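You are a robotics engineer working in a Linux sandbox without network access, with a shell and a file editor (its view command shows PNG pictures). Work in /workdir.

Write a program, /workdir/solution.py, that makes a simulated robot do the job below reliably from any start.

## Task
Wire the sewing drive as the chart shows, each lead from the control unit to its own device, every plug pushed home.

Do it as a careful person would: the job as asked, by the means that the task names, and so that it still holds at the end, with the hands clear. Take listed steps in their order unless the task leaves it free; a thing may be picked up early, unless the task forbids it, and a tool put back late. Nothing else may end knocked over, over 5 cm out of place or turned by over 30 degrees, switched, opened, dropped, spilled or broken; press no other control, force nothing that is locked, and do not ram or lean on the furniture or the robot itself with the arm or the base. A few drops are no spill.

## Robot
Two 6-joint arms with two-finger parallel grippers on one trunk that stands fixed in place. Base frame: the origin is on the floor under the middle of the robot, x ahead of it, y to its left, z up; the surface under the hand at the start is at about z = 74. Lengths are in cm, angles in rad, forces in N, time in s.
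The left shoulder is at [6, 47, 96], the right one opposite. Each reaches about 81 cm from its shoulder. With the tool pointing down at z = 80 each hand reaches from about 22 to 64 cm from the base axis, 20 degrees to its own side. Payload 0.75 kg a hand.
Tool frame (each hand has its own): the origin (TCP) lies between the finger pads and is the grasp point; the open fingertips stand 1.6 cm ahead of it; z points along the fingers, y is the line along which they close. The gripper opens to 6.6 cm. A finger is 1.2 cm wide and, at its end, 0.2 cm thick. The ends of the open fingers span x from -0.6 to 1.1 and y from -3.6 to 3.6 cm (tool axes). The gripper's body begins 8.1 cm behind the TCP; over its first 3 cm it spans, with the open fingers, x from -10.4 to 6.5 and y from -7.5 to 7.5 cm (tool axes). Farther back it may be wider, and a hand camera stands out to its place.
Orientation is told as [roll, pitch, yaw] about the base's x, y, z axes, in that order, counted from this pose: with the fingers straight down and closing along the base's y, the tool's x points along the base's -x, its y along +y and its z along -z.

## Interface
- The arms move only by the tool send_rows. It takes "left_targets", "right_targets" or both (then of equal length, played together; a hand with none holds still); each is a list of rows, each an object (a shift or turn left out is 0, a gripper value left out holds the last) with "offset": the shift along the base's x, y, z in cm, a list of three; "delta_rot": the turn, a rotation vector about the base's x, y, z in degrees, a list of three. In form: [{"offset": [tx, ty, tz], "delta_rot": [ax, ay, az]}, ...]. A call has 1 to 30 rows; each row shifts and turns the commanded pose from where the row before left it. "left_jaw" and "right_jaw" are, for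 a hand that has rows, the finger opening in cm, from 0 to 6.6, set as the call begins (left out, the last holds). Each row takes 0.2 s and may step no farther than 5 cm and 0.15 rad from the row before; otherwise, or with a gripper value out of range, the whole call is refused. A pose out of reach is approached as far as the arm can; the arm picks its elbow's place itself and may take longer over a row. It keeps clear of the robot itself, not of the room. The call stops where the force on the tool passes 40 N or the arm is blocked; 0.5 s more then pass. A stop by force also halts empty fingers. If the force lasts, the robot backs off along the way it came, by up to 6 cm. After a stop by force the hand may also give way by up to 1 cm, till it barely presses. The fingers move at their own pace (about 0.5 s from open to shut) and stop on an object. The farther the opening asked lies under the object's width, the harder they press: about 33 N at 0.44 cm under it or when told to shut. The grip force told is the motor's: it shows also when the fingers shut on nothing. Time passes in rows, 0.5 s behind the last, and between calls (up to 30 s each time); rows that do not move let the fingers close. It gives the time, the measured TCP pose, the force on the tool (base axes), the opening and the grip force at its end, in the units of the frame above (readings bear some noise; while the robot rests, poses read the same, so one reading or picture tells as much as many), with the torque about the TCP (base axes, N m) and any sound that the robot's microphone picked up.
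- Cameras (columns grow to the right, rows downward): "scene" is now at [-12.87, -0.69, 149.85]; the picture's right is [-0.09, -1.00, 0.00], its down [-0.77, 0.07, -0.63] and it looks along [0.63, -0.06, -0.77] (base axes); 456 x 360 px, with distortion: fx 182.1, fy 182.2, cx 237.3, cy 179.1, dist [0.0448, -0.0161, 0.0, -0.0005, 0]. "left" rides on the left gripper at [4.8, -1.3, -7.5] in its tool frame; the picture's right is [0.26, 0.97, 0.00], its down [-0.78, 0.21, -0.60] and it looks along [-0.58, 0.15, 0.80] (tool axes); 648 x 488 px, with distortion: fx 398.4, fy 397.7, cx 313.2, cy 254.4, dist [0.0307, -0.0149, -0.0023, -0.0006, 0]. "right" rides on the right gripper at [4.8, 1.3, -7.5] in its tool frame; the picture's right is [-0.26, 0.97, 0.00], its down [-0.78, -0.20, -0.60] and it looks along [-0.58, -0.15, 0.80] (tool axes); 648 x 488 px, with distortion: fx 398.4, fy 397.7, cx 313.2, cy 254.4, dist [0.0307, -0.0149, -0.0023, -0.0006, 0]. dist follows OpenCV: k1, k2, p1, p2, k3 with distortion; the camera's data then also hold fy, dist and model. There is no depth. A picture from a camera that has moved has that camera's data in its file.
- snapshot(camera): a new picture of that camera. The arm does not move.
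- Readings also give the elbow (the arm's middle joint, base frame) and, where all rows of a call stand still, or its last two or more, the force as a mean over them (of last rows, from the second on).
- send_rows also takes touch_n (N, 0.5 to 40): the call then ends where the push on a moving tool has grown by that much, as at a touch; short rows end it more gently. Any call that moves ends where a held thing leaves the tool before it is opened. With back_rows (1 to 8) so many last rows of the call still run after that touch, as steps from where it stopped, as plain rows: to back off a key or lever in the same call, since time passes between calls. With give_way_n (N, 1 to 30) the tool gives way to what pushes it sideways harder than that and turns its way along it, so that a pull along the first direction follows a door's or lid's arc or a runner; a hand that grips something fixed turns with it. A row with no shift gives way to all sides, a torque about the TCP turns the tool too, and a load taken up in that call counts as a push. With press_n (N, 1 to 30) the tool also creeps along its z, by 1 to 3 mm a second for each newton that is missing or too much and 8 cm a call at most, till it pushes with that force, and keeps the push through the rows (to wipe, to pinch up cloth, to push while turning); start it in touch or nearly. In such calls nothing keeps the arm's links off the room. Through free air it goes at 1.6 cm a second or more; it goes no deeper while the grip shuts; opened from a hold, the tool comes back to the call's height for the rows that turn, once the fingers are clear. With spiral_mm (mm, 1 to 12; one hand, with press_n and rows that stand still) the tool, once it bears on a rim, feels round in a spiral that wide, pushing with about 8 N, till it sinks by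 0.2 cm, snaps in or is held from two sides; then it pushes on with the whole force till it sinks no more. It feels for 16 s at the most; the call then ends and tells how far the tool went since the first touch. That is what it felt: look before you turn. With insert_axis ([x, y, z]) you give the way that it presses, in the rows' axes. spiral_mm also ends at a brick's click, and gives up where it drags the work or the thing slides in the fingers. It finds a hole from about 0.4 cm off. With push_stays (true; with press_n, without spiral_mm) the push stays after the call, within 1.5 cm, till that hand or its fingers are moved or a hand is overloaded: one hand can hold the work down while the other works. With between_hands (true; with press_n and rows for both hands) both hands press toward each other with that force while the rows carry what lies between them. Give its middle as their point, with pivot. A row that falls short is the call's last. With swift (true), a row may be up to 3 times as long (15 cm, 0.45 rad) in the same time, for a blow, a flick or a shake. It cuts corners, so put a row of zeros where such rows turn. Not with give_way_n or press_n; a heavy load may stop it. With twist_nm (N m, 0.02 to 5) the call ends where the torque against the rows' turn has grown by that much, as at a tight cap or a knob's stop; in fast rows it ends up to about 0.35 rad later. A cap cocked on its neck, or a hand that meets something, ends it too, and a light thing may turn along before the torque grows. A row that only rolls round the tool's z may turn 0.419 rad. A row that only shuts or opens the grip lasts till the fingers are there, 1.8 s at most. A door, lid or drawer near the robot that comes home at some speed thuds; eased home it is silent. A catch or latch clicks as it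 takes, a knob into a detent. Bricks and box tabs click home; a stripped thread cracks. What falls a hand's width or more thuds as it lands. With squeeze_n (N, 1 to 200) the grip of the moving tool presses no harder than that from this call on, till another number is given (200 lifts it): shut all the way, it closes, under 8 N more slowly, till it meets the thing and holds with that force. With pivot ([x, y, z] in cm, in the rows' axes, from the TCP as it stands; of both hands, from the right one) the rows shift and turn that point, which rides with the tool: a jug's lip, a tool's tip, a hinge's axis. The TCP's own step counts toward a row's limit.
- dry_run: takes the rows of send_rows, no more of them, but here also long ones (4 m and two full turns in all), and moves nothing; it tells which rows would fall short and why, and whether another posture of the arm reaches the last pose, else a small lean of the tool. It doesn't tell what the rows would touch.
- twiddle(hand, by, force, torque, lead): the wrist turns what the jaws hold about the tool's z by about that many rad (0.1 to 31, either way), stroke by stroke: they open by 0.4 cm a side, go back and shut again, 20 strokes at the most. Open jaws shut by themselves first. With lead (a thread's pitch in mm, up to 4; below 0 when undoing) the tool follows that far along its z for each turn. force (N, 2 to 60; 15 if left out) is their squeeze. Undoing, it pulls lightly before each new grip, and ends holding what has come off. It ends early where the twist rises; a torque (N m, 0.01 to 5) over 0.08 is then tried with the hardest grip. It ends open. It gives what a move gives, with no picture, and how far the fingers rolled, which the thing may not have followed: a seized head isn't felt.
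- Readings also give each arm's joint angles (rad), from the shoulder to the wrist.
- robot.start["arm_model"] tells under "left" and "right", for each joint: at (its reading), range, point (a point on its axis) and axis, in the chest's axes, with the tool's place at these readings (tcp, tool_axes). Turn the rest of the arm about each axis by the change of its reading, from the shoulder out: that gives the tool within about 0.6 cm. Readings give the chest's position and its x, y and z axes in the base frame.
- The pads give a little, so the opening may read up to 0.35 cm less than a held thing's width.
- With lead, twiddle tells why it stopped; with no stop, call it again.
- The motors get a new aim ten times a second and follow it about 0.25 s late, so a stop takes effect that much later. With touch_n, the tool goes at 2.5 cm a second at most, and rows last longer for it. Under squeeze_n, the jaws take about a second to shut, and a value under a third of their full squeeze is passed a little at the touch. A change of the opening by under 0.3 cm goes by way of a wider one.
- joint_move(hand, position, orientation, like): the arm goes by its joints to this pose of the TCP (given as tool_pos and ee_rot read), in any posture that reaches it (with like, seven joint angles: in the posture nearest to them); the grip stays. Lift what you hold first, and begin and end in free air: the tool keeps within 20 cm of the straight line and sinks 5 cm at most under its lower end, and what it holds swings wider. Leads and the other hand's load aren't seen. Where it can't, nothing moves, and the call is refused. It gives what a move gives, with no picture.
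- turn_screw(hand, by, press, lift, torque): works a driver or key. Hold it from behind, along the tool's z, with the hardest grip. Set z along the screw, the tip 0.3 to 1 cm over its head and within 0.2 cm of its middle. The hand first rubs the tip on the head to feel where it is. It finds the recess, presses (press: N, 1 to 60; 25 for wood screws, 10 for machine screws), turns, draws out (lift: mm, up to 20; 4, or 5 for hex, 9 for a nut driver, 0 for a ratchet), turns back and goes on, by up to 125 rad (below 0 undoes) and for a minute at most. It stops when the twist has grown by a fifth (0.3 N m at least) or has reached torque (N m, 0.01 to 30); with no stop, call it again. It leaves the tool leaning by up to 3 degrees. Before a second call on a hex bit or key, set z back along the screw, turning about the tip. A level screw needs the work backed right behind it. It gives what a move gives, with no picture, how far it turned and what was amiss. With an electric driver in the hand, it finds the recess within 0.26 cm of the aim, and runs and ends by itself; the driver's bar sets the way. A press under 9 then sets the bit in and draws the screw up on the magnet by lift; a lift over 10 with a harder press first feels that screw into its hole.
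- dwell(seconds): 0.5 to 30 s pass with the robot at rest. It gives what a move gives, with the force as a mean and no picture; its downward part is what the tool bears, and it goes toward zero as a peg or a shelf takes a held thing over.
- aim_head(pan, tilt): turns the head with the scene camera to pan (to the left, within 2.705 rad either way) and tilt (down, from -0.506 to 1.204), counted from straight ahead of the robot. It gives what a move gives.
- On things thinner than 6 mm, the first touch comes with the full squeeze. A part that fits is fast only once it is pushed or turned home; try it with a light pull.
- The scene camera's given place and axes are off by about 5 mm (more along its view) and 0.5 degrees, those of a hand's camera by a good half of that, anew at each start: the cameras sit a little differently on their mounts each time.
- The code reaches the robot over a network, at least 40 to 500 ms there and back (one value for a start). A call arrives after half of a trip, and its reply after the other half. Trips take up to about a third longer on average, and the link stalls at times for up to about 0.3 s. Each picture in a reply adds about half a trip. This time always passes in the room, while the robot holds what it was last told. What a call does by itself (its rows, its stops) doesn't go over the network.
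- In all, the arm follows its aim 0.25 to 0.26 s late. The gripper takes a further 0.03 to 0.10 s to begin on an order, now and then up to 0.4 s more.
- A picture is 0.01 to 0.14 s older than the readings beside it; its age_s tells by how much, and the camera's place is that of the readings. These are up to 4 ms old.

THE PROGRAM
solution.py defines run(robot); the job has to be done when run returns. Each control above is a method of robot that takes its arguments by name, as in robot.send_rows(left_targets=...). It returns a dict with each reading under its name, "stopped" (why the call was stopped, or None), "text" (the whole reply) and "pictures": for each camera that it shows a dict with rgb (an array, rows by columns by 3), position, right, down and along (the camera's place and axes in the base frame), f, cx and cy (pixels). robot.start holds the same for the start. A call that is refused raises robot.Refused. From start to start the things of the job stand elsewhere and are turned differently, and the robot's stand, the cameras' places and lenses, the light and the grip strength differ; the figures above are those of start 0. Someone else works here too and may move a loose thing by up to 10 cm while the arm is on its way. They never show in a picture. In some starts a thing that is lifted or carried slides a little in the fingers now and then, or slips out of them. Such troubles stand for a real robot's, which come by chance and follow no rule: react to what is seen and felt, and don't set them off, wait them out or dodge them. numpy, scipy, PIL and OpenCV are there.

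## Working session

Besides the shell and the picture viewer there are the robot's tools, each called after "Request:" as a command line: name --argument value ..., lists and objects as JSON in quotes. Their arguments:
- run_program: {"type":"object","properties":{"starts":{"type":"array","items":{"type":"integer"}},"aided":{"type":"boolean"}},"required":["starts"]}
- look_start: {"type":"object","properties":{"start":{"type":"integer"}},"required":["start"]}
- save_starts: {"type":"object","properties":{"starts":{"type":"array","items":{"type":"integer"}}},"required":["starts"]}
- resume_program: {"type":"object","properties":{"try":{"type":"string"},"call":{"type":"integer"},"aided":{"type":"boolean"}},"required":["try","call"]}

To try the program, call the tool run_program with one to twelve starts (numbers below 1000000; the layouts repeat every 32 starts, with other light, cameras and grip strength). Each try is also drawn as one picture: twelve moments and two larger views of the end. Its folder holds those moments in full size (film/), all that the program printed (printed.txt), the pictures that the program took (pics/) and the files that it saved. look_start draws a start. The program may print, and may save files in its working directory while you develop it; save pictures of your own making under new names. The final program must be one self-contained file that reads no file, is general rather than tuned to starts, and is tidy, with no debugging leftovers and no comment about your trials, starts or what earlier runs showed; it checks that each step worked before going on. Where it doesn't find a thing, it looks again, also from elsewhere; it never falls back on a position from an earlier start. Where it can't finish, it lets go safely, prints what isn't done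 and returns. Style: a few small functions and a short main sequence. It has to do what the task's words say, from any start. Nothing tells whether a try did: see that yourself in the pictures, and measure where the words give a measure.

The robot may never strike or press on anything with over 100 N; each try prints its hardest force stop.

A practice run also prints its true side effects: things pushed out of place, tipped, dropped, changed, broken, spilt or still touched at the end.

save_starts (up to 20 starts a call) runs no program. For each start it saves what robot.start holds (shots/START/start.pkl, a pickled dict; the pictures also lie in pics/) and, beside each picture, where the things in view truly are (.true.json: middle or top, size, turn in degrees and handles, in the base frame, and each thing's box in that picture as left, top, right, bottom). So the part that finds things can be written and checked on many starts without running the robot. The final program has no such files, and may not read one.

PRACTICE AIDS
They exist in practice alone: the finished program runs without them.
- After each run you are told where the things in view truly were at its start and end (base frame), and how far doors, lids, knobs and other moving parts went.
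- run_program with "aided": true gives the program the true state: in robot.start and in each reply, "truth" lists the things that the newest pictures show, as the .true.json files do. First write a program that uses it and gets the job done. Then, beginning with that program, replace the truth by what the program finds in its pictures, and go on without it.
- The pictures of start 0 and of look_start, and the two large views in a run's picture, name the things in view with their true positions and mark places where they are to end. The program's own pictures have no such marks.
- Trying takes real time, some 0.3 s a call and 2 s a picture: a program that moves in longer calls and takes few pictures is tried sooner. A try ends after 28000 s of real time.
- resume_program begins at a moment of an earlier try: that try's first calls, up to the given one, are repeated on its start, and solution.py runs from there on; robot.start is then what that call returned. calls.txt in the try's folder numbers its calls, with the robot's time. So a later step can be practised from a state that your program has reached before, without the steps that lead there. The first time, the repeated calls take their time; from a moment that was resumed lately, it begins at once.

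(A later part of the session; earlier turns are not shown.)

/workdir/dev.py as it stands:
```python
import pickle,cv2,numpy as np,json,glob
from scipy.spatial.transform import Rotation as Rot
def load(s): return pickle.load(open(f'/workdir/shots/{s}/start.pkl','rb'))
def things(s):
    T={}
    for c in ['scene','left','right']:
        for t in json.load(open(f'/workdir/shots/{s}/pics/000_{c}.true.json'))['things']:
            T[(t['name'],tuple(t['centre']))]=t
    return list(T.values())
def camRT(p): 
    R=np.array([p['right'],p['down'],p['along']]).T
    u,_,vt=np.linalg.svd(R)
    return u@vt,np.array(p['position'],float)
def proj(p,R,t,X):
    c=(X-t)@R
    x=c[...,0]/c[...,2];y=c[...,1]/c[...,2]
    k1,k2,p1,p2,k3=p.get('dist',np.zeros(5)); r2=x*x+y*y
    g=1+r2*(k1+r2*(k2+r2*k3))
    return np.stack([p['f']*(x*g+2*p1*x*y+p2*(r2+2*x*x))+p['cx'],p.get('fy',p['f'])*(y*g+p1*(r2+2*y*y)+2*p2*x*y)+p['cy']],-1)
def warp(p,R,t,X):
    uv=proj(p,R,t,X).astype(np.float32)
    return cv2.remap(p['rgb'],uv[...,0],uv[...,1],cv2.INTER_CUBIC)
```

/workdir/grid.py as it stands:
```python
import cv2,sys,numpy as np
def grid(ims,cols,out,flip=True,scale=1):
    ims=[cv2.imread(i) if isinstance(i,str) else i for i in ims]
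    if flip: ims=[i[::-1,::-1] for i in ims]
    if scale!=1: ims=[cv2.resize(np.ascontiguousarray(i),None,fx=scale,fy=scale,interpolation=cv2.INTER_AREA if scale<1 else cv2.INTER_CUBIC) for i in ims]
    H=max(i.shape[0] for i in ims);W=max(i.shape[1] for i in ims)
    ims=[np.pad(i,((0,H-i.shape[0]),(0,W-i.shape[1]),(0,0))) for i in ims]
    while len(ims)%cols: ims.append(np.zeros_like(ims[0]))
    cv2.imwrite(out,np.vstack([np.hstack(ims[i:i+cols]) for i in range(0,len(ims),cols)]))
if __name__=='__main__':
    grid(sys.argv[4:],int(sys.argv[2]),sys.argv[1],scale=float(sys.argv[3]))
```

```bash
cd /workdir; cat $(ls -dt runs/*/ | head -1)out.txt
```

```text
go             2.7 [37.8  10.11 84.46] d [-0.2   0.11  0.46] [-0.5 -0.  -0.3] q [1035  469 1756 -677  744 1501] lag [ -1  20 -14  -5   4   4] [1.1, -2.3, 4.3]
dwell          4.0 [37.82 10.12 84.42] d [-0.18  0.12  0.42] [-0.4 -0.1 -0.5] q [1035  471 1756 -681  742 1501] lag [ -1  18 -14  -1   6   4] [1.4, -1.5, 4.2]
dwell          5.9 [37.81 10.14 84.38] d [-0.19  0.14  0.38] [-0.3 -0.  -0.4] q [1035  471 1758 -681  740 1501] lag [ -1  18 -16  -1   8   4] [0.9, -0.8, 4.2]
dwell          9.7 [37.79 10.2  84.29] d [-0.21  0.2   0.29] [-0.2 -0.  -0.4] q [1033  473 1759 -681  740 1501] lag [  1  16 -17  -1   8   4] [-0.4, -1.0, 4.1]
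zero           10.7 [37.78 10.21 84.27] d [-0.22  0.21  0.27] [-0.2 -0.  -0.4] q [1033  473 1759 -682  740 1501] lag [  1  16 -17   0   8   4] [-1.1, 0.3, 3.8]
zero           12.7 [37.78 10.23 84.24] d [-0.22  0.23  0.24] [-0.1  0.1 -0.4] q [1033  473 1759 -682  740 1501] lag [  1  16 -17   0   8   4] [-0.7, -0.3, 3.0]
0 0.2          13.7 [37.84 10.28 84.19] d [-0.36  0.28  0.19] [-0.1  0.1 -0.4] q [1031  475 1759 -682  740 1501] lag [ -1  16 -22   1   8  -1] [-3.0, 4.0, 3.8]
0 0.2          14.7 [38.04 10.5  83.98] d [-0.36  0.5  -0.02] [ 0.2  0.2 -0.3] q [1026  478 1759 -682  738 1496] lag [  0  16 -27   3  10  -2] [-5.9, 8.7, 2.0]
0 0.2          15.8 [38.2  10.47 84.  ] d [-0.4   0.47  0.  ] [ 0.2  0.2 -0.3] q [1023  482 1754 -681  738 1491] lag [ -1  15 -27   4  10  -3] [-6.4, 8.7, 2.7]
0 0.2          16.8 [38.38 10.46 84.02] d [-0.42  0.46  0.02] [ 0.2  0.2 -0.3] q [1019  483 1749 -679  738 1485] lag [ -1  16 -27   4   9  -2] [-6.2, 9.0, 2.7]
0 0.2          17.9 [38.58 10.53 84.02] d [-0.42  0.53  0.02] [ 0.2  0.2 -0.3] q [1016  485 1747 -677  738 1478] lag [ -2  17 -29   3   9  -1] [-6.0, 8.5, 2.7]
0 -0.2         18.9 [38.59 10.5  84.03] d [-0.21  0.5   0.03] [ 0.1  0.2 -0.1] q [1016  485 1745 -677  738 1482] lag [  2  14 -23   2   9   1] [-1.9, 3.5, 2.7]
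0 -0.2         19.9 [38.5  10.38 84.  ] d [-0.1   0.38  0.  ] [-0.1  0.2 -0.1] q [1018  485 1745 -677  738 1487] lag [  4  12 -18   0  10   1] [-0.9, -0.5, 3.2]
0 -0.2         21.0 [38.43 10.37 84.  ] d [0.03 0.37 0.  ] [-0.1  0.1 -0.1] q [1019  485 1747 -679  737 1492] lag [  7   9 -15   0  11   2] [2.6, -4.4, 2.0]
0 -0.2         22.0 [38.11 10.32 83.85] d [-0.09  0.32 -0.15] [ 0.   0.2 -0.2] q [1026  485 1752 -681  737 1497] lag [  4   6 -15   0  11   3] [5.1, -5.4, -0.4]
2 0.2          23.0 [38.1  10.33 83.84] d [-0.1   0.33 -0.36] [ 0.   0.2 -0.2] q [1026  485 1752 -681  737 1497] lag [  4   2 -16   4  15  -2] [3.6, -4.4, -1.9]
2 0.2          24.0 [38.05 10.39 83.83] d [-0.15  0.39 -0.57] [ 0.1  0.3 -0.2] q [1026  485 1752 -679  740 1494] lag [  4  -2 -17   6  16  -4] [3.4, -4.1, -3.9]
2 0.2          25.0 [37.99 10.46 83.81] d [-0.21  0.46 -0.79] [ 0.4  0.5 -0.3] q [1026  485 1752 -674  744 1489] lag [  4  -6 -18   4  16  -4] [1.2, -2.5, -5.4]
2 0.2          26.1 [37.94 10.53 83.82] d [-0.26  0.53 -0.98] [ 0.7  0.6 -0.2] q [1026  485 1752 -672  749 1485] lag [  4  -9 -20   5  15  -4] [2.8, -3.4, -6.6]
2 0.2          27.1 [37.92 10.55 83.9 ] d [-0.28  0.55 -1.1 ] [ 0.9  0.7 -0.3] q [1026  483 1752 -668  752 1478] lag [  4 -11 -21   5  17  -2] [2.2, -4.3, -6.4]
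2 0.2          28.1 [37.91 10.6  84.06] d [-0.29  0.6  -1.14] [ 0.9  0.8 -0.3] q [1026  478 1752 -665  757 1473] lag [  4 -10 -23   5  16  -2] [2.2, -2.5, -9.0]
2 -0.2         29.1 [37.91 10.59 84.1 ] d [-0.29  0.59 -0.9 ] [ 0.9  0.7 -0.3] q [1026  478 1752 -665  757 1473] lag [  4  -7 -21   2  12   3] [1.5, -2.9, -5.5]
2 -0.2         30.2 [37.93 10.57 84.13] d [-0.27  0.57 -0.67] [ 0.8  0.6 -0.2] q [1026  478 1752 -667  757 1477] lag [  4  -3 -20   0   7   4] [2.0, -3.7, -2.3]
2 -0.2         31.2 [37.95 10.52 84.16] d [-0.25  0.52 -0.44] [ 0.6  0.5 -0.2] q [1026  476 1752 -668  754 1480] lag [  4   3 -19  -2   6   5] [1.0, -3.5, -1.2]
2 -0.2         32.2 [38.04 10.41 84.19] d [-0.16  0.41 -0.21] [ 0.2  0.3 -0.3] q [1026  476 1752 -674  749 1487] lag [  4   7 -17   0   7   3] [0.3, -2.5, 0.5]
2 -0.2         33.2 [38.08 10.36 84.21] d [-0.12  0.36  0.01] [ 0.   0.2 -0.2] q [1026  476 1752 -677  745 1492] lag [  4  11 -16   0   7   3] [1.7, -2.2, 2.2]
2 -0.2         34.3 [38.08 10.27 84.22] d [-0.12  0.27  0.22] [-0.2  0.  -0.2] q [1026  476 1752 -681  740 1496] lag [  4  15 -15   0   8   4] [0.0, -2.7, 3.3]
2 -0.2         35.3 [38.11 10.25 84.17] d [-0.09  0.25  0.37] [-0.3  0.  -0.2] q [1026  478 1752 -682  738 1501] lag [  4  17 -14  -2   6   4] [-0.5, -0.4, 4.9]
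1 0.2          36.3 [38.08 10.31 83.98] d [-0.12  0.11  0.18] [-0.2  0.  -0.3] q [1028  480 1759 -688  731 1503] lag [  0  11 -13   1   9   3] [1.9, -4.0, 3.3]
1 0.2          37.3 [37.96 10.48 83.8 ] d [-0.24  0.08  0.  ] [-0.1  0.1 -0.5] q [1026  480 1766 -691  728 1506] lag [ -1   7 -12   2   8   1] [2.5, -5.2, 2.1]
1 0.2          38.4 [37.95 10.75 83.56] d [-0.25  0.15 -0.24] [ 0.2  0.2 -0.4] q [1025  480 1775 -691  724 1506] lag [ -2   2 -13   0   8   2] [4.1, -7.5, 0.0]
1 0.2          39.5 [38.   11.01 83.43] d [-0.2   0.21 -0.37] [ 0.3  0.3 -0.3] q [1021  480 1780 -693  721 1506] lag [ -1  -2 -10  -1   7   3] [3.9, -8.7, -1.0]
1 -0.2         40.5 [37.96 11.09 83.37] d [-0.24  0.49 -0.43] [ 0.4  0.4 -0.4] q [1021  480 1784 -695  719 1508] lag [  2   2 -22   4  13   0] [0.8, -1.0, -2.0]
1 -0.2         41.5 [37.97 11.05 83.41] d [-0.23  0.65 -0.39] [ 0.4  0.4 -0.3] q [1021  480 1782 -695  721 1508] lag [  4   6 -28   6  15  -1] [-3.3, 7.6, -1.4]
1 -0.2         42.5 [38.02 10.74 83.64] d [-0.18  0.54 -0.16] [ 0.   0.2 -0.3] q [1023  480 1773 -691  724 1508] lag [  5  11 -27   5  16  -2] [-3.9, 8.5, 1.0]
1 -0.2         43.5 [37.94 10.57 83.73] d [-0.26  0.57 -0.07] [-0.1  0.1 -0.5] q [1026  480 1770 -691  726 1506] lag [  4  15 -32   7  18  -2] [-4.5, 9.6, 1.2]
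1 -0.2         44.5 [37.96 10.32 83.81] d [-0.24  0.52  0.01] [-0.1  0.1 -0.3] q [1030  483 1759 -686  733 1504] lag [  3  17 -29   4  15  -1] [-5.7, 10.3, 1.8]
dwell          47.3 [37.96 10.24 83.81] d [-0.24  0.44  0.01] [-0.1  0.1 -0.4] q [1030  485 1756 -686  733 1504] lag [  3  15 -26   4  15  -1] [-4.2, 8.3, 2.0]
dwell          53.1 [38.   10.19 83.85] d [-0.2   0.39  0.05] [-0.1  0.1 -0.3] q [1030  487 1754 -686  733 1504] lag [  3  13 -24   4  15  -1] [-3.0, 7.2, 0.4]
x 1            54.1 [38.83 10.31 83.82] d [-0.37  0.51  0.02] [ 0.   0.2 -0.3] q [1012  496 1737 -677  733 1477] lag [  1  17 -31   4  14  -2] [-5.5, 10.1, 2.1]
x 1            55.2 [39.83 10.32 83.77] d [-0.37  0.52 -0.03] [ 0.   0.2 -0.4] q [ 993  510 1710 -668  733 1449] lag [  1  17 -30   4  14  -2] [-6.3, 9.0, 3.5]
x 1            56.2 [40.84 10.31 83.75] d [-0.36  0.51 -0.05] [ 0.   0.2 -0.4] q [ 974  525 1682 -658  733 1419] lag [  1  17 -29   4  14  -1] [-6.2, 10.1, 2.7]
x 1            57.2 [41.8  10.38 83.68] d [-0.4   0.58 -0.12] [ 0.   0.3 -0.3] q [ 955  541 1658 -648  733 1393] lag [  2  16 -34   5  16  -4] [-7.2, 9.7, 1.9]
x -1           58.2 [41.07  9.98 83.49] d [-0.13  0.18 -0.31] [-0.1  0.3 -0.5] q [ 972  541 1665 -651  733 1412] lag [  3   1 -13  -2  15   6] [5.3, -6.7, -0.7]
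x -1           59.2 [39.97 10.18 82.76] d [-0.23  0.38 -1.04] [ 0.7  0.7 -0.4] q [ 991  541 1693 -663  733 1443] lag [  3 -14 -13   0  14   4] [7.8, -11.4, -6.3]
```

```bash
mkdir -p /workdir/src; cd /workdir/src; cat > a_base.py <<'E'
"""Wires the sewing drive as its chart shows.

Places are in cm in the bench frame: the origin lies on the table under the
middle of the control unit's front, x points into that front, y left, z up.
Poses are 4 x 4 matrices.
"""
from collections import namedtuple

import cv2
import numpy as np
from scipy.spatial.transform import Rotation

X, Y, Z = np.eye(3)
DOWN = np.diag([-1.0, 1.0, -1.0])   # the tool's axes with the fingers straight down


class Trouble(Exception):
    """A step did not work out."""


# ---------------------------------------------------------------- geometry

def turn(vector):
    return cv2.Rodrigues(np.asarray(vector, float))[0]


def turn_of(matrix):
    return Rotation.from_matrix(matrix).as_rotvec()


def unit(v):
    return v / np.maximum(np.linalg.norm(v, axis=-1, keepdims=True), 1e-9)


def wrap(angle):
    return (angle + np.pi) % (2 * np.pi) - np.pi


def pose(place=(0, 0, 0), axes=np.eye(3)):
    T = np.eye(4)
    T[:3, :3], T[:3, 3] = axes, place
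    return T


def inverse(T):
    return pose(-T[:3, :3].T @ T[:3, 3], T[:3, :3].T)


def apply(T, points):
    return np.asarray(points, float) @ T[:3, :3].T + T[:3, 3]


def shifted(T, by):
    return pose(T[:3, 3] + by, T[:3, :3])


def nudged(T, step):
    """T shifted by step[:3] and turned about its own place by step[3:]."""
    return pose(T[:3, 3] + step[:3], turn(step[3:]) @ T[:3, :3])


def gap(A, B):
    """The step that takes pose B to pose A."""
    return np.r_[A[:3, 3] - B[:3, 3], turn_of(A[:3, :3] @ B[:3, :3].T)]


def heading(T):
    return np.arctan2(-T[0, 1], T[1, 1])


def tool_pose(place, yaw=0.0, pitch=0.0, roll=0.0):
    """Fingers down, then leant sideways by roll and ahead by pitch, then turned by yaw."""
    return pose(place, turn(yaw * Z) @ turn(roll * X) @ turn(-pitch * Y) @ DOWN)


E
cat > b_rig.py <<'E'
# ---------------------------------------------------------------- the drive's parts

SOCKET_Z = 3.0
PLATE = (1.405, 1.11)   # half width and height of a socket's plate
HOLES = {"jack": (0.36,), "flat": (0.76, 0.28), "square": (0.65, 0.445), "barrel": (0.315,)}
Box = namedtuple("Box", "y half_width height dark")
Circuit = namedtuple("Circuit", "name kind unit_y device")
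CONTROL_UNIT = Box(0.0, 11.35, 7.23, True)
CIRCUITS = [   # in the order of the chart's rows
    Circuit("pedal", "jack", 8.4, Box(37.0, 4.1, 6.17, True)),
    Circuit("motor", "flat", 4.2, Box(22.5, 4.9, 6.1, False)),
    Circuit("panel", "square", 0.0, Box(-20.0, 4.6, 6.15, False)),
    Circuit("needle", "jack", -4.2, Box(-30.5, 2.68, 6.1, False)),
    Circuit("lamp", "barrel", -8.4, Box(-39.5, 2.8, 6.13, True)),
]
BOXES = [CONTROL_UNIT] + [c.device for c in CIRCUITS]
BOX_DEPTH = 5.0
CHART = pose((7.7, -4.57, 0.4), turn(np.radians(30) * Y))
CHART_ROWS = 23.5 - 3.735 * np.arange(5)
CHART_PLUGS = (7.15, -5.35)
TABLE_EDGE_X = -28.0


def outline(y, z, half_y, half_z, bright_outside, slack, sides="lrtb", step=0.35, trim=0.15):
    """Points on a rectangle in the plane x = 0; a row is place, tangent, bright side, slack."""
    rows = []
    for side in sides:
        out = {"l": Y, "r": -Y, "t": Z, "b": -Z}[side]
        along, reach, half = (Z, half_y, half_z) if side in "lr" else (Y, half_z, half_y)
        for s in np.linspace(trim - half, half - trim, max(2, int(2 * half / step))):
            place = y * Y + z * Z + reach * out + s * along
            rows.append(np.r_[place, along, out if bright_outside else -out, slack])
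    return rows


def socket_edges(y, kind, dark_box):
    rows = outline(y, SOCKET_Z, *PLATE, not dark_box, 0.01 if dark_box else 0.02)
    hole = HOLES[kind]
    if len(hole) == 2:
        return rows + outline(y, SOCKET_Z, *hole, True, 0.01, step=0.2, trim=0.1)
    spokes = [turn(a * X) @ Y for a in np.arange(12) * np.pi / 6]
    return rows + [np.r_[y * Y + SOCKET_Z * Z + hole[0] * s, np.cross(X, s), s, 0.01] for s in spokes]


def chart_edges():
    rows = outline(13.88, 16.0, 5.45, 9.7, True, 0.03, "lb", 0.7, 0.7)
    rows += outline(0.05, 15.0, 21.0, 15.0, False, 0.05, "lr", 1.5, 0.7)
    for v in CHART_ROWS:
        rows += outline(13.88, v + 1.85, 5.45, 0.85, True, 0.03, "r", 0.6)
        rows += outline(-12.9, v, 6.35, 1.57, True, 0.03, "tbr", 1.0, 0.7)
        rows += outline(0.9, v, 5.0, 0.37, True, 0.04, "b", 0.7, 0.7)
        for u in CHART_PLUGS:
            rows += outline(u, v, 1.25, 0.85, True, 0.04, "tb", 0.6, 0.35)
    rows, axes = np.array(rows), CHART[:3, :3].T
    return list(np.c_[apply(CHART, rows[:, :3]), rows[:, 3:6] @ axes, rows[:, 6:9] @ axes, rows[:, 9]])


def bench_edges():
    rows = chart_edges()
    for c in CIRCUITS:
        rows += socket_edges(c.unit_y, c.kind, True) + socket_edges(c.device.y, c.kind, c.device.dark)
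    for b in BOXES:
        foot = 0.0 if b.dark else 0.11
        rows += outline(b.y, (b.height + foot) / 2, b.half_width, (b.height - foot) / 2, b.dark, 0.06, "lrb", 0.6, 0.4)
        rows += outline(b.y, b.height / 2, b.half_width, b.height / 2 - 0.12, True, 0.1, "t", 0.8, 0.4)
    return np.array(rows)


BENCH_EDGES = bench_edges()

# One finger as convex parts in the tool frame, y counted outward from its pad.
FINGER = [
    np.array([(-0.62, 0, 1.65), (0.62, 0, 1.65), (-0.62, 0.25, 1.65), (0.62, 0.25, 1.65),
              (-1.25, 0, -3), (-1.25, 2.0, -3), (1.8, 0, -3), (1.8, 2.0, -3),
              (-1.8, 0, -7), (-1.8, 3, -7), (2.0, 0.2, -5.5), (2.0, 2.3, -5.5)]),
    np.array([(1.9 + 0.95 * np.cos(a), y, -4.9 + 0.95 * np.sin(a))
              for a in np.arange(12) * np.pi / 6 for y in (0.5, 2.5)]
             + [(2, 0.9, -6.6), (1, 3.2, -6.6), (2, 3.2, -6.6)]),
]


E
cat > c_view.py <<'E'
# ---------------------------------------------------------------- pictures

class View:
    """A hand camera's picture with the camera's pose and the part that the fingers hide."""

    def __init__(self, picture, camera, mount, opening, margin=4):
        self.rgb, self.camera = picture["rgb"], camera
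        self.f = picture["f"]
        self.focal = np.array([self.f, picture.get("fy", self.f)])
        self.centre = np.array([picture["cx"], picture["cy"]])
        self.dist = picture.get("dist", np.zeros(5))
        self.hidden = np.zeros(self.rgb.shape[:2], np.float32)
        for side in (1, -1):
            for part in FINGER:
                self.hide(apply(inverse(mount), (part + opening / 2 * Y) * [1, side, 1]), margin)
        grey = cv2.cvtColor(self.rgb, cv2.COLOR_RGB2GRAY).astype(np.float32)
        sharp, level = cv2.GaussianBlur(grey, (0, 0), 0.9), cv2.GaussianBlur(grey, (0, 0), 2.5) + 25
        self.slopes = np.dstack([cv2.Sobel(sharp, -1, 1, 0) / 8, cv2.Sobel(sharp, -1, 0, 1) / 8, level])

    def pixels(self, seen):
        """Pixels of points given in the camera's frame."""
        flat = np.clip(seen[..., :2] / np.maximum(seen[..., 2:], 0.3), -1.6, 1.6)
        x, y = flat[..., 0], flat[..., 1]
        k1, k2, p1, p2, k3 = self.dist
        r2 = np.minimum(x * x + y * y, 1.5)
        grow = 1 + r2 * (k1 + r2 * (k2 + r2 * k3))
        bent = np.stack([x * grow + 2 * p1 * x * y + p2 * (r2 + 2 * x * x),
                         y * grow + p1 * (r2 + 2 * y * y) + 2 * p2 * x * y], -1)
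        return bent * self.focal + self.centre

    def hide(self, corners, margin):
        """Marks as hidden the convex body with these corners (camera frame)."""
        points = np.concatenate([(s * corners[:, None] + (1 - s) * corners).reshape(-1, 3) for s in (0, 0.2, 0.5)])
        points = points[(points[:, 2] > 0.8) & (np.abs(points[:, :2]).max(1) < 1.6 * points[:, 2])]
        if len(points):
            hull = cv2.convexHull(self.pixels(points).round().astype(np.int32))
            cv2.fillConvexPoly(self.hidden, hull, 1)
            cv2.polylines(self.hidden, [hull], True, 1, 2 * margin)

    @staticmethod
    def sample(image, pixels, outside=0):
        grid = pixels.astype(np.float32).reshape(len(pixels), -1, 2)
        values = cv2.remap(image, grid, None, cv2.INTER_LINEAR, borderValue=(outside,) * 4)
        return values.reshape(pixels.shape[:-1] + image.shape[2:])

    def shows(self, seen):
        return (seen[..., 2] > 2) & (self.sample(self.hidden, self.pixels(seen), 1) < 0.01)

    def edges_in_picture(self, edges, camera):
        """Each edge point in the camera's frame, its pixel, and the picture's normal there."""
        axes = camera[:3, :3]
        seen = apply(inverse(camera), edges[:, :3])
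        at = self.pixels(seen)
        normal = unit(self.pixels(seen + 0.02 * edges[:, 3:6] @ axes) - at)[:, ::-1] * [1, -1]
        side = ((self.pixels(seen + 0.02 * edges[:, 6:9] @ axes) - at) * normal).sum(1)
        return seen, at, normal * np.sign(side)[:, None]


def fit_edges(view, camera, edges_from, slopes, expected, stiffness, gates):
    """Moves the camera's pose till a model's edges lie on the picture's.

    slopes holds the x and y slopes of an image and the level that they are measured against.
    The pose is drawn toward the expected one. Returns the pose, the information that the
    picture gives on it, and how well each edge point was matched.
    """
    for gate in gates:
        edges = edges_from(camera)
        if len(edges) < 8:
            return camera, np.zeros((6, 6)), np.zeros(1)
        seen, at, normal = view.edges_in_picture(edges, camera)
        offsets = np.arange(-2 * gate - 2, 2 * gate + 2.1, 0.5)
        probes = at[:, None] + offsets[:, None] * normal[:, None]
        gx, gy, level = np.moveaxis(view.sample(slopes, probes), -1, 0)
        across, along = gx * normal[:, :1] + gy * normal[:, 1:], gx * normal[:, 1:] - gy * normal[:, :1]
        strength = np.sqrt(np.clip((across / (level + 1e-3) - 0.006) / 0.04, 0, 1))
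        strength *= (np.abs(along) < 0.5 * across) & (view.sample(view.hidden, probes, 1) < 0.5)
        strength = strength[:, 1:-1] * (across[:, 1:-1] >= across[:, :-2]) * (across[:, 1:-1] > across[:, 2:])
        i, j = np.arange(len(at)), (strength * np.exp(-0.5 * (offsets[1:-1] / gate) ** 2)).argmax(1)
        before, top, after = across[i, j], across[i, j + 1], across[i, j + 2]
        off = offsets[j + 1] + 0.25 * np.clip((after - before) / np.maximum(2 * top - before - after, 1e-6), -1, 1)

        axes, depth = camera[:3, :3], seen[:, 2:]
        pull = view.f / depth * np.c_[normal, -(normal * seen[:, :2] / depth).sum(1)] @ axes.T
        J = np.c_[-pull, np.cross(pull, seen @ axes.T)]
        slack = np.hypot(0.4, edges[:, 9] * view.f / depth[:, 0])
        step, astray = np.zeros(6), gap(camera, expected)
        for _ in range(4):
            trust = strength[i, j] / (1 + ((off - J @ step) / np.maximum(gate / 2, slack)) ** 2) ** 2
            weight = trust / (2 * np.maximum(slack, gate / 3)) ** 2
            information = J.T @ (J * weight[:, None])
            step = np.linalg.solve(information + stiffness, J.T @ (weight * off) - stiffness @ astray)
        camera = nudged(camera, step)
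    return camera, information, strength[i, j] * np.exp(-0.5 * ((off - J @ step) / (slack + 0.3)) ** 2)


def behind_boxes(points, eye):
    ray = eye - points + 1e-9
    hidden = np.zeros(points.shape[:-1], bool)
    for b in BOXES:
        near = (np.array([0, b.y - b.half_width - 0.3, 0]) - points) / ray
        far = (np.array([BOX_DEPTH + 0.5, b.y + b.half_width + 0.3, b.height + 0.4]) - points) / ray
        hidden |= np.minimum(near, far).max(-1) < np.maximum(near, far).min(-1)
    return hidden & (points[..., 0] > 1)


def bench_in_view(view, camera):
    edges = BENCH_EDGES[view.shows(apply(inverse(camera), BENCH_EDGES[:, :3]))]
    return edges[~behind_boxes(edges[:, :3], camera[:3, 3])]


def search_bench(view, cameras, reach):
    """Tries these camera poses, each swung by up to reach pixels; returns the best matches."""
    gx, gy, level = np.moveaxis(view.slopes, -1, 0)
    strength = np.sqrt(np.clip((np.hypot(gx, gy) / level - 0.008) / 0.05, 0, 1)) * (1 - view.hidden)
    direction, k, layers = np.arctan2(gy, gx), reach // 4, []
    for angle in np.arange(16) * np.pi / 8:
        layer = cv2.dilate(strength * (np.cos(direction - angle) > 0.93), np.ones((5, 5), np.uint8))
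        layer = cv2.GaussianBlur(layer, (0, 0), 2)[::4, ::4]
        layers.append(np.pad(layer - cv2.blur(layer, (15, 15)), k + 1))
    windows = np.lib.stride_tricks.sliding_window_view(np.array(layers), (2 * k + 1, 2 * k + 1), axis=(1, 2))
    found = []
    for camera in cameras:
        edges = BENCH_EDGES[~behind_boxes(BENCH_EDGES[:, :3], camera[:3, 3])]
        seen, at, normal = view.edges_in_picture(edges, camera)
        inside = (seen[:, 2] > 2) & (at > 0).all(1) & (at < np.array(view.hidden.shape[::-1]) - 4).all(1)
        if inside.sum() < 20:
            continue
        layer = np.round(np.arctan2(normal[inside, 1], normal[inside, 0]) * 8 / np.pi).astype(int) % 16
        column, row = np.round(at[inside] / 4).astype(int).T + 1
        score = windows[layer, row, column].sum(0)
        middle = np.median(at[inside], axis=0) - view.centre
        swing = 4 * (np.array(np.unravel_index(score.argmax(), score.shape))[::-1] - k)
        rays = unit(np.array([[*(middle + swing), view.f], [*middle, view.f]]))
        found.append((score.max(), camera @ pose(axes=turn(np.cross(*rays)))))
    return [camera for _, camera in sorted(found, key=lambda f: -f[0])[:5]]


def locate_camera(view, spread):
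    """The camera's true pose from the drive and chart in its picture, or None.

    spread is the covariance of the pose that the view was given.
    """
    shift, swing = np.sqrt(np.diag(spread)[:3]), np.sqrt(np.diag(spread)[3:].max())
    starts = [view.camera]
    if shift.max() > 0.15 or swing > 0.008:
        steps = [np.arange(-round(s / 2), round(s / 2) + 1) * 4.0 for s in shift[:2]]
        rolls = np.arange(-round(swing * 40), round(swing * 40) + 1) * 0.06
        depths = (-1, 0, 1) if 0.4 < shift.max() < 3 else (0,)
        trials = [shifted(view.camera, (x, y, 0)) @ pose(d * Z, turn(roll * Z))
                  for x in steps[0] for y in steps[1] for d in depths for roll in rolls]
        starts += search_bench(view, trials, int(np.clip(1500 * swing + 40 * shift.max(), 24, 96)))
    stiffness = np.linalg.inv(4 * spread + np.diag([0.1] * 3 + [0.004] * 3) ** 2)
    fits = [fit_edges(view, start, lambda c: bench_in_view(view, c), view.slopes, view.camera, stiffness,
                      (8, 6, 4, 3, 2, 1.5, 1.2, 1.2)) for start in starts]
    camera, information, match = max(fits, key=lambda fit: fit[2].sum())
    enough = 150 if shift.max() > 3 else 30
    return (camera, information) if match.sum() > enough and match.mean() > 0.5 else None


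E
cat > d_arm.py <<'E'
# ---------------------------------------------------------------- arms

ALONG_FOREARM = np.array([[0, 0, -1], [0, 1, 0], [1, 0, 0]], float)   # wrist axes in the tool frame
# Expected errors: the six joints' zeros, the arm's base on the bench, the camera on the hand.
ERROR_SIZES = np.array([0.03, 0.01, 0.01, 0.06, 0.04, 0.06] + [3, 8, 0.4, 0.008, 0.008, 0.03]
                       + [0.25, 0.25, 0.45, 0.005, 0.005, 0.005])
# How far each joint's command has to swing before a joint that turns back moves again.
DEAD_BANDS = np.array([0.004, 0.024, 0.014, 0.005, 0.008, 0.005])
BENCH_GUESS = np.array([50.0, -2.0, 74.0])   # in the robot's frame; only aims the first look
OPEN = 6.6


def camera_of(picture):
    axes = np.array([picture["right"], picture["down"], picture["along"]], float).T
    return pose(picture["position"], Rotation.from_matrix(axes).as_matrix())


class Arm:
    """One arm, calibrated against the bench from its own pictures as it works.

    Its joints are: waist, rise of the upper arm, bend of the elbow and the wrist's roll, bend and twist.
    """

    def __init__(self, robot, name):
        self.robot, self.name, self.side = robot, name, 1 if name == "left" else -1
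        model = robot.start["arm_model"][name]
        shoulder, elbow, wrist = np.array(model["point"])[[1, 3, 5]]
        self.shoulder = shoulder + robot.start["chest position"]
        self.upper, self.fore, self.hand = np.linalg.norm([elbow - shoulder, wrist - elbow, model["tcp"] - wrist], axis=1)
        self.read(robot.start)
        self.command = self.forward(self.q)
        self.plain_mount = inverse(self.command) @ camera_of(robot.start["pictures"][name])
        self.bench_guess = BENCH_GUESS.copy()
        self.errors, self.spread = np.zeros(18), np.diag(ERROR_SIZES ** 2)
        self.sightings = []
        self.slack_middle = np.zeros(6)
        self.load = None

    def forward(self, q, with_axes=False):
        """The tool's pose in the robot's frame as the robot itself reckons it."""
        waist = turn(q[0] * Z)
        elbow = self.shoulder + self.upper * (waist @ turn(-q[1] * Y))[:, 0]
        forearm = waist @ turn((q[2] - q[1]) * Y)
        wrist = elbow + self.fore * forearm[:, 0]
        rolled = forearm @ turn(q[3] * X)
        hand = rolled @ turn(q[4] * Y) @ turn(q[5] * X)
        T = pose(wrist + self.hand * hand[:, 0], hand @ ALONG_FOREARM.T)
        if not with_axes:
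            return T
        return (T, np.array([self.shoulder, self.shoulder, elbow, wrist, wrist, wrist]),
                np.array([Z, -waist[:, 1], waist[:, 1], forearm[:, 0], rolled[:, 1], hand[:, 0]]))

    def backward(self, T):
        w = T[:3, 3] - self.hand * T[:3, 2] - self.shoulder
        bend = np.arccos(np.clip((w @ w - self.upper ** 2 - self.fore ** 2) / (2 * self.upper * self.fore), -1, 1))
        rise = np.arctan2(w[2], np.hypot(*w[:2])) + np.arctan2(self.fore * np.sin(bend), self.upper + self.fore * np.cos(bend))
        waist = np.arctan2(w[1], w[0])
        W = (turn(waist * Z) @ turn((bend - rise) * Y)).T @ T[:3, :3] @ ALONG_FOREARM
        return np.array([waist, rise, bend, np.arctan2(W[1, 0], -W[2, 0]),
                         np.arccos(np.clip(W[0, 0], -1, 1)), np.arctan2(W[0, 1], W[0, 2])])

    def base(self):
        """The robot's frame in the bench frame, as this arm's pictures have it."""
        return nudged(pose(self.shoulder - self.bench_guess), self.errors[6:12]) @ pose(-self.shoulder)

    def mount(self):
        return self.plain_mount @ nudged(np.eye(4), self.errors[12:])

    def tool(self, q=None):
        return self.base() @ self.forward((self.q if q is None else q) + self.errors[:6])

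    def joints_for(self, T):
        q = self.backward(inverse(self.base()) @ T) - self.errors[:6]
        q[5] = wrap(q[5])
        return q

    def room(self, T):
        """How far, in rad, the joints stay from their limits at this pose."""
        q = self.joints_for(T)
        return min(q[1] - 0.16, q[2] - 0.3, 2.7 - q[2], 2.0 - abs(q[3]), q[4] - 0.2, 2.18 - q[4], 3.03 - abs(q[5]))

    def camera_model(self, q):
        """The camera's pose at these joints, and how each of the errors moves it."""
        base = self.base()
        T, points, axes = self.forward(q + self.errors[:6], True)
        camera = base @ T @ self.mount()
        points, axes = apply(base, points), axes @ base[:3, :3].T
        J = np.zeros((6, 18))
        J[:, :6] = np.c_[np.cross(axes, camera[:3, 3] - points), axes].T
        J[:, 6:12] = np.eye(6)
        J[:3, 9:12] = np.cross(np.eye(3), camera[:3, 3] - points[0]).T
        J[:3, 12:15] = J[3:, 15:] = camera[:3, :3]
        return camera, J

    def calibrate(self):
        """Fits the errors to all sightings of the bench; those near the present posture count most."""
        for round_ in range(4):
            A, b = np.diag(ERROR_SIZES ** -2.0), -self.errors / ERROR_SIZES ** 2
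            for q, seen, information in self.sightings:
                camera, J = self.camera_model(q)
                far = min(np.linalg.norm((q - self.q) * [2, 2, 1, 0.5, 0.5, 0.5]), 1.5)
                noise = np.diag([0.015 + 0.04 * far] * 3 + [0.001 + 0.001 * far] * 3) ** 2
                W, miss = np.linalg.solve(np.eye(6) + information @ noise, information), gap(seen, camera)
                if round_ > 1:
                    W = W / (1 + miss @ W @ miss / 12)
                A, b = A + J.T @ W @ J, b + J.T @ W @ miss
            self.errors = self.errors + np.linalg.solve(A, b)
        self.spread = np.linalg.inv(A)

    def read(self, reply):
        axes = Rotation.from_euler("xyz", reply[self.name + "_ee_rot"]).as_matrix() @ DOWN
        self.q = self.backward(pose(reply[self.name + "_tool_pos"], axes))
        self.opening = reply[self.name + "_width"]
        self.force = np.array(reply[self.name + "_wrist_force"], float)
        self.reply = reply

    def look(self, learn=True):
        """Takes a picture; what it shows of the bench improves the calibration."""
        picture = self.robot.snapshot(camera=self.name)["pictures"][self.name]
        self.q = self.backward(camera_of(picture) @ inverse(self.plain_mount))
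        camera, J = self.camera_model(self.q)
        view = View(picture, camera, self.mount(), self.opening, 4 if len(self.sightings) > 4 else 10)
        sighting = locate_camera(view, J @ self.spread @ J.T) if learn else None
        if sighting:
            self.sightings.append((self.q, *sighting))
            self.calibrate()
            view.camera = self.camera_model(self.q)[0]
        view.located = sighting is not None
        return view

    def send(self, commands, **options):
        """Plays these commanded poses as rows; returns why the robot stopped short, if it did."""
        for first in range(0, len(commands), 30):
            rows = []
            for T in commands[first:first + 30]:
                step, self.command = gap(T, self.command), T
                rows.append({"offset": step[:3].tolist(), "delta_rot": np.degrees(step[3:]).tolist()})
            self.read(self.robot.send_rows(**{self.name + "_targets": rows}, **options))
            if self.reply["stopped"]:
                self.command, self.slack_middle = self.forward(self.q), np.zeros(6)
                return self.reply["stopped"]
        return None

    def grip(self, opening, **options):
        self.send([self.command] * 3, **{self.name + "_jaw": float(opening)}, **options)

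    def line(self, start, goal, stride):
        """Poses on a straight line, turning the way round that the wrist allows."""
        yaw = wrap(heading(goal) - heading(start))
        lean = turn_of(turn(-yaw * Z) @ goal[:3, :3] @ start[:3, :3].T)
        shift = goal[:3, 3] - start[:3, 3]
        for way in (yaw, yaw - np.copysign(2 * np.pi, yaw)):
            count = int(max(np.linalg.norm(shift) / stride, (abs(way) + np.linalg.norm(lean)) / 0.04 / stride)) + 1
            poses = [pose(start[:3, 3] + s * shift, turn(s * way * Z) @ turn(s * lean) @ start[:3, :3])
                     for s in np.arange(count + 1) / count]
            if np.abs(np.diff([self.joints_for(T)[5] for T in poses])).max() < np.pi:
                break
        return poses[1:]

    def move(self, *goals, stride=2.5, **options):
        """Moves the tool through these poses, leading each joint by its friction."""
        path = [self.tool()]
        for goal in goals:
            path += self.line(path[-1], goal, stride)
        commands, q = [self.command], self.q
        lead = wrap(self.backward(self.command) - q)
        for T in path[1:]:
            wanted = self.joints_for(T)
            way = np.sign(wanted - q) * (np.abs(wanted - q) > 0.0004)
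            lead = np.where(way, self.slack_middle + way * DEAD_BANDS / 2, lead)
            command, q = self.forward(wanted + lead), wanted
            step = gap(command, commands[-1])
            parts = int(max(np.linalg.norm(step[:3]) / 4.8, np.linalg.norm(step[3:]) / 0.145)) + 1
            commands += [nudged(commands[-1], step * (k + 1) / parts) for k in range(parts)]
        before = self.q
        stopped = self.send(commands[1:], **options)
        if not stopped:
            lead = wrap(self.backward(self.command) - self.q)
            moved = (way != 0) & ((len(path) > 3) | (way * (self.q - before) > 0.0005))
            held = np.clip(self.slack_middle, lead - DEAD_BANDS / 2, lead + DEAD_BANDS / 2)
            short = np.where(way * (q - self.q) > 0.0005, lead - way * DEAD_BANDS / 2 + way * 0.001, held)
            self.slack_middle = np.where(moved, lead - way * DEAD_BANDS / 2, short)
        return stopped

    def go(self, *goals, **options):
        stopped = self.move(*goals, **options)
        if stopped:
            raise Trouble(f"the {self.name} arm was stopped: {stopped}")

    def settle(self, goal, within=0.05, tries=4):
        for _ in range(tries):
            miss = gap(goal, self.tool())
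            if np.linalg.norm(miss[:3]) < within and np.linalg.norm(miss[3:]) < within / 6:
                break
            self.go(goal)


E
cd /workdir; cat > devtools.py <<'E'
import sys,pickle,numpy as np,cv2,time
np.set_printoptions(precision=2,suppress=True,linewidth=220)
def load_lib(parts='abcdefgh'):
    import glob,types
    m=types.ModuleType('lib');sys.modules['lib']=m
    src=''.join(open(f).read() for f in sorted(glob.glob('/workdir/src/*.py')) if f.split('/')[-1][0] in parts)
    open('/tmp/lib_all.py','w').write(src)
    exec(compile(src,'/tmp/lib_all.py','exec'),m.__dict__);return m
class Spy:
    """records calls and the newest truth"""
    def __init__(s,robot,n=0): s.r=robot;s.start=robot.start;s.Refused=robot.Refused;s.n=n;s.truth=robot.start.get('truth');s.pic=None
    def __getattr__(s,k):
        if k.startswith('__'): raise AttributeError(k)
        def f(**a):
            s.n+=1;r=getattr(s.r,k)(**a)
            if r.get('truth'): s.truth=r['truth']
            if r.get('pictures'): s.pic=list(r['pictures'].values())[0]
            return r
        return f
    def __reduce__(s): return (int,(s.n,))
_out=None
def log(*a):
    global _out
    if _out is None: _out=open('out.txt','w')
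    print(*a,file=_out,flush=True)
E
python3 - <<'E'
from devtools import *
L=load_lib()
from dev import load
class R: start=load(0)
for n in('left','right'):
    a=L.Arm(R,n);print(a.q,R.start[n+'_joint angles'],a.upper,a.fore,a.hand,a.plain_mount.round(3))
    a.bench_guess=np.array([48,-12,74.])
    for T in [L.tool_pose((-27,a.side*38,26)),L.tool_pose((-27,a.side*12,26)),L.tool_pose((-22,a.side*38,24),0,-.3),L.tool_pose((-3,8.4,3),0,.5)]: print(a.joints_for(T),a.room(T))
E
```

```text
[-0.96  0.84  0.75  0.    1.68 -0.96] [0.958, 0.532, 0.0, 0.949, 0.0, 1.679, 0.953] 30.585048634913107 29.996834833028633 19.973309690684715 [[ 0.25 -0.78 -0.58  4.82]
 [ 0.97  0.2   0.15 -1.26]
 [-0.   -0.6   0.8  -7.5 ]
 [ 0.    0.    0.    1.  ]]
[-0.95  1.69  1.9   0.    1.36 -0.95] 0.7988545033171448
[-1.26  0.89  0.88  0.    1.58 -1.26] 0.5781248972473292
[-0.68  1.41  1.72 -0.19  1.5  -0.65] 0.6810762970328674
[-1.04  0.23  0.52  0.49  1.07 -1.24] 0.07349651826818981
[ 0.68  1.39  1.4  -0.    1.57  0.67] [0.674, -0.019, 0.0, 1.602, 0.0, 1.574, 0.672] 30.584157663731723 29.99822328072114 19.9820069062144 [[-0.26 -0.78 -0.58  4.85]
 [ 0.97 -0.21 -0.15  1.27]
 [-0.   -0.6   0.8  -7.41]
 [ 0.    0.    0.    1.  ]]
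[-0.2   2.07  2.16  0.    1.47 -0.2 ] 0.5357908455824218
[0.99 1.63 1.85 0.   1.35 0.99] 0.828938865437312
[-0.11  1.65  1.97 -0.03  1.55 -0.11] 0.6293544046336574
[ 0.98  0.49  1.05 -0.58  0.81  1.34] 0.3304146076744455
```

```bash
cd /workdir; cat > solution.py <<'E'
import sys; sys.path.insert(0,'/workdir')
from devtools import *
L=load_lib(); globals().update({k:v for k,v in L.__dict__.items() if not k.startswith('__')})
rad=np.radians
def park(a): a.go(tool_pose((-22,a.side*44,24)),stride=4)
def run(robot):
    robot=Spy(robot);arms=[Arm(robot,n) for n in('left','right')];shots=[]
    for a in arms: park(a)
    def look(a,tag=''):
        c0=a.camera_model(a.q)[0];t=time.time();v=a.look()
        log(robot.n,a.name,tag,v.located,'t %.1f'%(time.time()-t),'jump',gap(v.camera,c0)*[1,1,1,57,57,57],'err',a.errors*np.where(ERROR_SIZES<.1,57.3,1))
        shots.append(dict(name=a.name,pic=robot.pic,camera=v.camera,mount=a.mount(),tool=a.tool(),opening=a.opening,truth=robot.truth,tag=tag,q=a.q));return v
    for a in arms:
        s=a.side
        for x,y,z,yaw,pitch,roll in [(-23,12,17,-28,8,0),(-24,12,24,0,-10,0),(-14,12,9,-35,30,0),(-16,14,14,40,10,10),(-12,30,9,0,30,-10),(-16,38,14,-55,10,0),(-22,38,24,0,-15,0)]:
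            a.go(tool_pose((x,s*y,z),rad(s*yaw),rad(pitch),rad(s*roll)),stride=3.5);look(a)
        park(a)
    pickle.dump((arms,robot.n),open('state.pkl','wb'))
    pickle.dump(shots,open('shots.pkl','wb'))
E
```

```text
(no output)
```

Request:
run_program --starts '[2]' --aided true

```text
start 2: the program ran to its end; ended at 51 s after 32 calls; force stops 0; side effects: none; picture: runs/006_start2/film.png
truly, at the start (base frame, cm): yellow lead middle [45.7, -22.1, 74.3]; yellow plug middle [42.6, -35.7, 74.7], turned 175.0 degrees; yellow plug middle [46.4, -36.0, 74.7], turned 175.0 degrees; red lead middle [45.3, -17.8, 74.5]; red plug middle [41.8, -6.1, 74.7], turned 23.0 degrees; red plug middle [45.3, -4.6, 74.7], turned 23.0 degrees; blue lead middle [40.3, 29.5, 74.3]; blue plug middle [43.5, 16.7, 74.7], turned -158.0 degrees; blue plug middle [47.0, 18.2, 74.7], turned -158.0 degrees; green lead middle [27.8, 29.7, 74.3]; green plug middle [30.4, 43.4, 74.7], turned -18.0 degrees; green plug middle [34.0, 42.2, 74.7], turned -18.0 degrees; white lead middle [35.7, -2.1, 74.3]; white plug middle [31.1, 10.0, 74.7], turned 13.0 degrees; white plug middle [34.8, 10.8, 74.7], turned 13.0 degrees; wiring chart middle [69.9, -1.5, 87.3], turned -90.0 degrees
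truly, at the end (base frame, cm): yellow lead middle [45.7, -22.1, 74.3]; yellow plug middle [42.6, -35.7, 74.7], turned 175.0 degrees; yellow plug middle [46.4, -36.0, 74.7], turned 175.0 degrees; red lead middle [45.3, -17.8, 74.5]; red plug middle [41.8, -6.1, 74.7], turned 23.0 degrees; red plug middle [45.3, -4.6, 74.7], turned 23.0 degrees; blue lead middle [40.3, 29.5, 74.3]; blue plug middle [47.0, 18.2, 74.7], turned -158.0 degrees; green lead middle [27.8, 29.7, 74.3]; green plug middle [30.4, 43.4, 74.7], turned -18.0 degrees; green plug middle [34.0, 42.2, 74.7], turned -18.0 degrees; white lead middle [35.7, -2.1, 74.3]; white plug middle [31.1, 10.0, 74.7], turned 13.0 degrees; wiring chart middle [69.9, -1.5, 87.3], turned -90.0 degrees
```

```bash
cd /workdir; d=$(ls -dt runs/*/ | head -1); cat $d/out.txt; python3 grid.py v/a.png 4 0.75 $(ls $d/pics/*.png | grep -v 000_)
```

```text
4 left  True t 3.9 jump [-2.63 -4.25  0.97 -2.7   5.09  4.41] err [-0.06  0.22 -0.13 -6.2   0.54 -1.72 -1.33 -3.34  0.18 -0.17  0.03 -0.06 -0.01  0.04 -0.19  0.03 -0.01 -0.02]
6 left  True t 1.6 jump [-0.07 -0.1   0.24 -0.35  0.39  0.25] err [ 0.57  0.2  -0.07 -6.67  0.58 -0.3  -1.92 -3.87  0.17 -0.17 -0.12  0.57  0.03 -0.02 -0.32  0.    0.05  0.03]
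8 left  True t 1.8 jump [-0.23  0.05 -0.18  0.25 -0.05  0.14] err [ 0.96  0.15 -0.15 -6.36  0.89  0.19 -2.25 -4.27  0.   -0.32  0.18  0.96 -0.05 -0.09 -0.62 -0.09 -0.    0.01]
10 left  True t 1.8 jump [-0.06 -0.08  0.05 -0.06 -0.2   0.28] err [ 0.9   0.27 -0.16 -6.36  1.02  0.05 -2.23 -4.36 -0.2  -0.27  0.09  0.9   0.04  0.04 -0.7  -0.05 -0.03 -0.03]
12 left  True t 1.3 jump [-0.08  0.08 -0.11 -0.07 -0.05 -0.31] err [ 1.02  0.13 -0.23 -6.31  1.23  0.28 -2.35 -4.46 -0.36 -0.58  0.1   1.02  0.06  0.08 -0.74 -0.1  -0.04 -0.04]
14 left  True t 1.2 jump [ 0.01 -0.07  0.01 -0.2   0.06  0.33] err [ 1.01  0.24 -0.08 -6.27  1.26  0.25 -2.29 -4.51 -0.35 -0.6   0.06  1.01  0.05  0.03 -0.72 -0.09 -0.07 -0.06]
16 left  True t 1.2 jump [-0.04 -0.08 -0.   -0.28  0.07  0.16] err [ 1.02  0.37  0.02 -6.24  1.53  0.27 -2.25 -4.61 -0.47 -0.71 -0.03  1.02  0.03  0.02 -0.73 -0.09 -0.18 -0.14]
19 right  True t 4.0 jump [-2.61 -4.47 -0.91 -1.11 -3.68  3.17] err [ 0.46 -0.22  0.16 -4.17 -1.29 -0.06 -3.01 -4.48 -0.26 -0.17 -0.02  0.46  0.   -0.09  0.17 -0.04 -0.01 -0.01]
21 right  True t 1.7 jump [-0.2  -0.07  0.04  0.23  0.05  0.14] err [ 0.39 -0.09  0.04 -3.91 -1.05 -0.39 -3.21 -4.37 -0.27 -0.23 -0.23  0.39 -0.11 -0.14  0.37 -0.03  0.01  0.02]
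23 right  True t 1.6 jump [-0.03  0.02  0.02  0.12  0.14  0.19] err [ 0.54 -0.17  0.13 -3.93 -1.15 -0.08 -3.02 -4.48 -0.2  -0.22 -0.29  0.54 -0.1  -0.11  0.36  0.05  0.04  0.04]
25 right  True t 1.5 jump [ 0.07  0.02 -0.    0.03 -0.07 -0.13] err [ 0.57 -0.14  0.05 -3.94 -1.1  -0.02 -2.97 -4.6  -0.24 -0.25 -0.32  0.56 -0.02 -0.15  0.36  0.1   0.05  0.04]
27 right  True t 1.1 jump [-0.   -0.04  0.04  0.06 -0.05  0.2 ] err [ 0.62 -0.24 -0.08 -3.87 -1.09  0.08 -2.92 -4.73 -0.22 -0.29 -0.34  0.62  0.01 -0.12  0.35  0.09  0.02  0.01]
29 right  True t 1.5 jump [-0.02 -0.05  0.02 -0.13  0.01  0.16] err [ 0.62 -0.17 -0.11 -3.9  -1.04  0.02 -2.95 -4.72 -0.26 -0.3  -0.29  0.62  0.   -0.12  0.35  0.11  0.03  0.02]
31 right  True t 1.2 jump [ 0.04 -0.03  0.07  0.09  0.15 -0.08] err [ 0.62 -0.19 -0.09 -3.89 -1.06  0.04 -2.93 -4.73 -0.26 -0.29 -0.32  0.62  0.01 -0.11  0.34  0.11  0.02  0.02]
```

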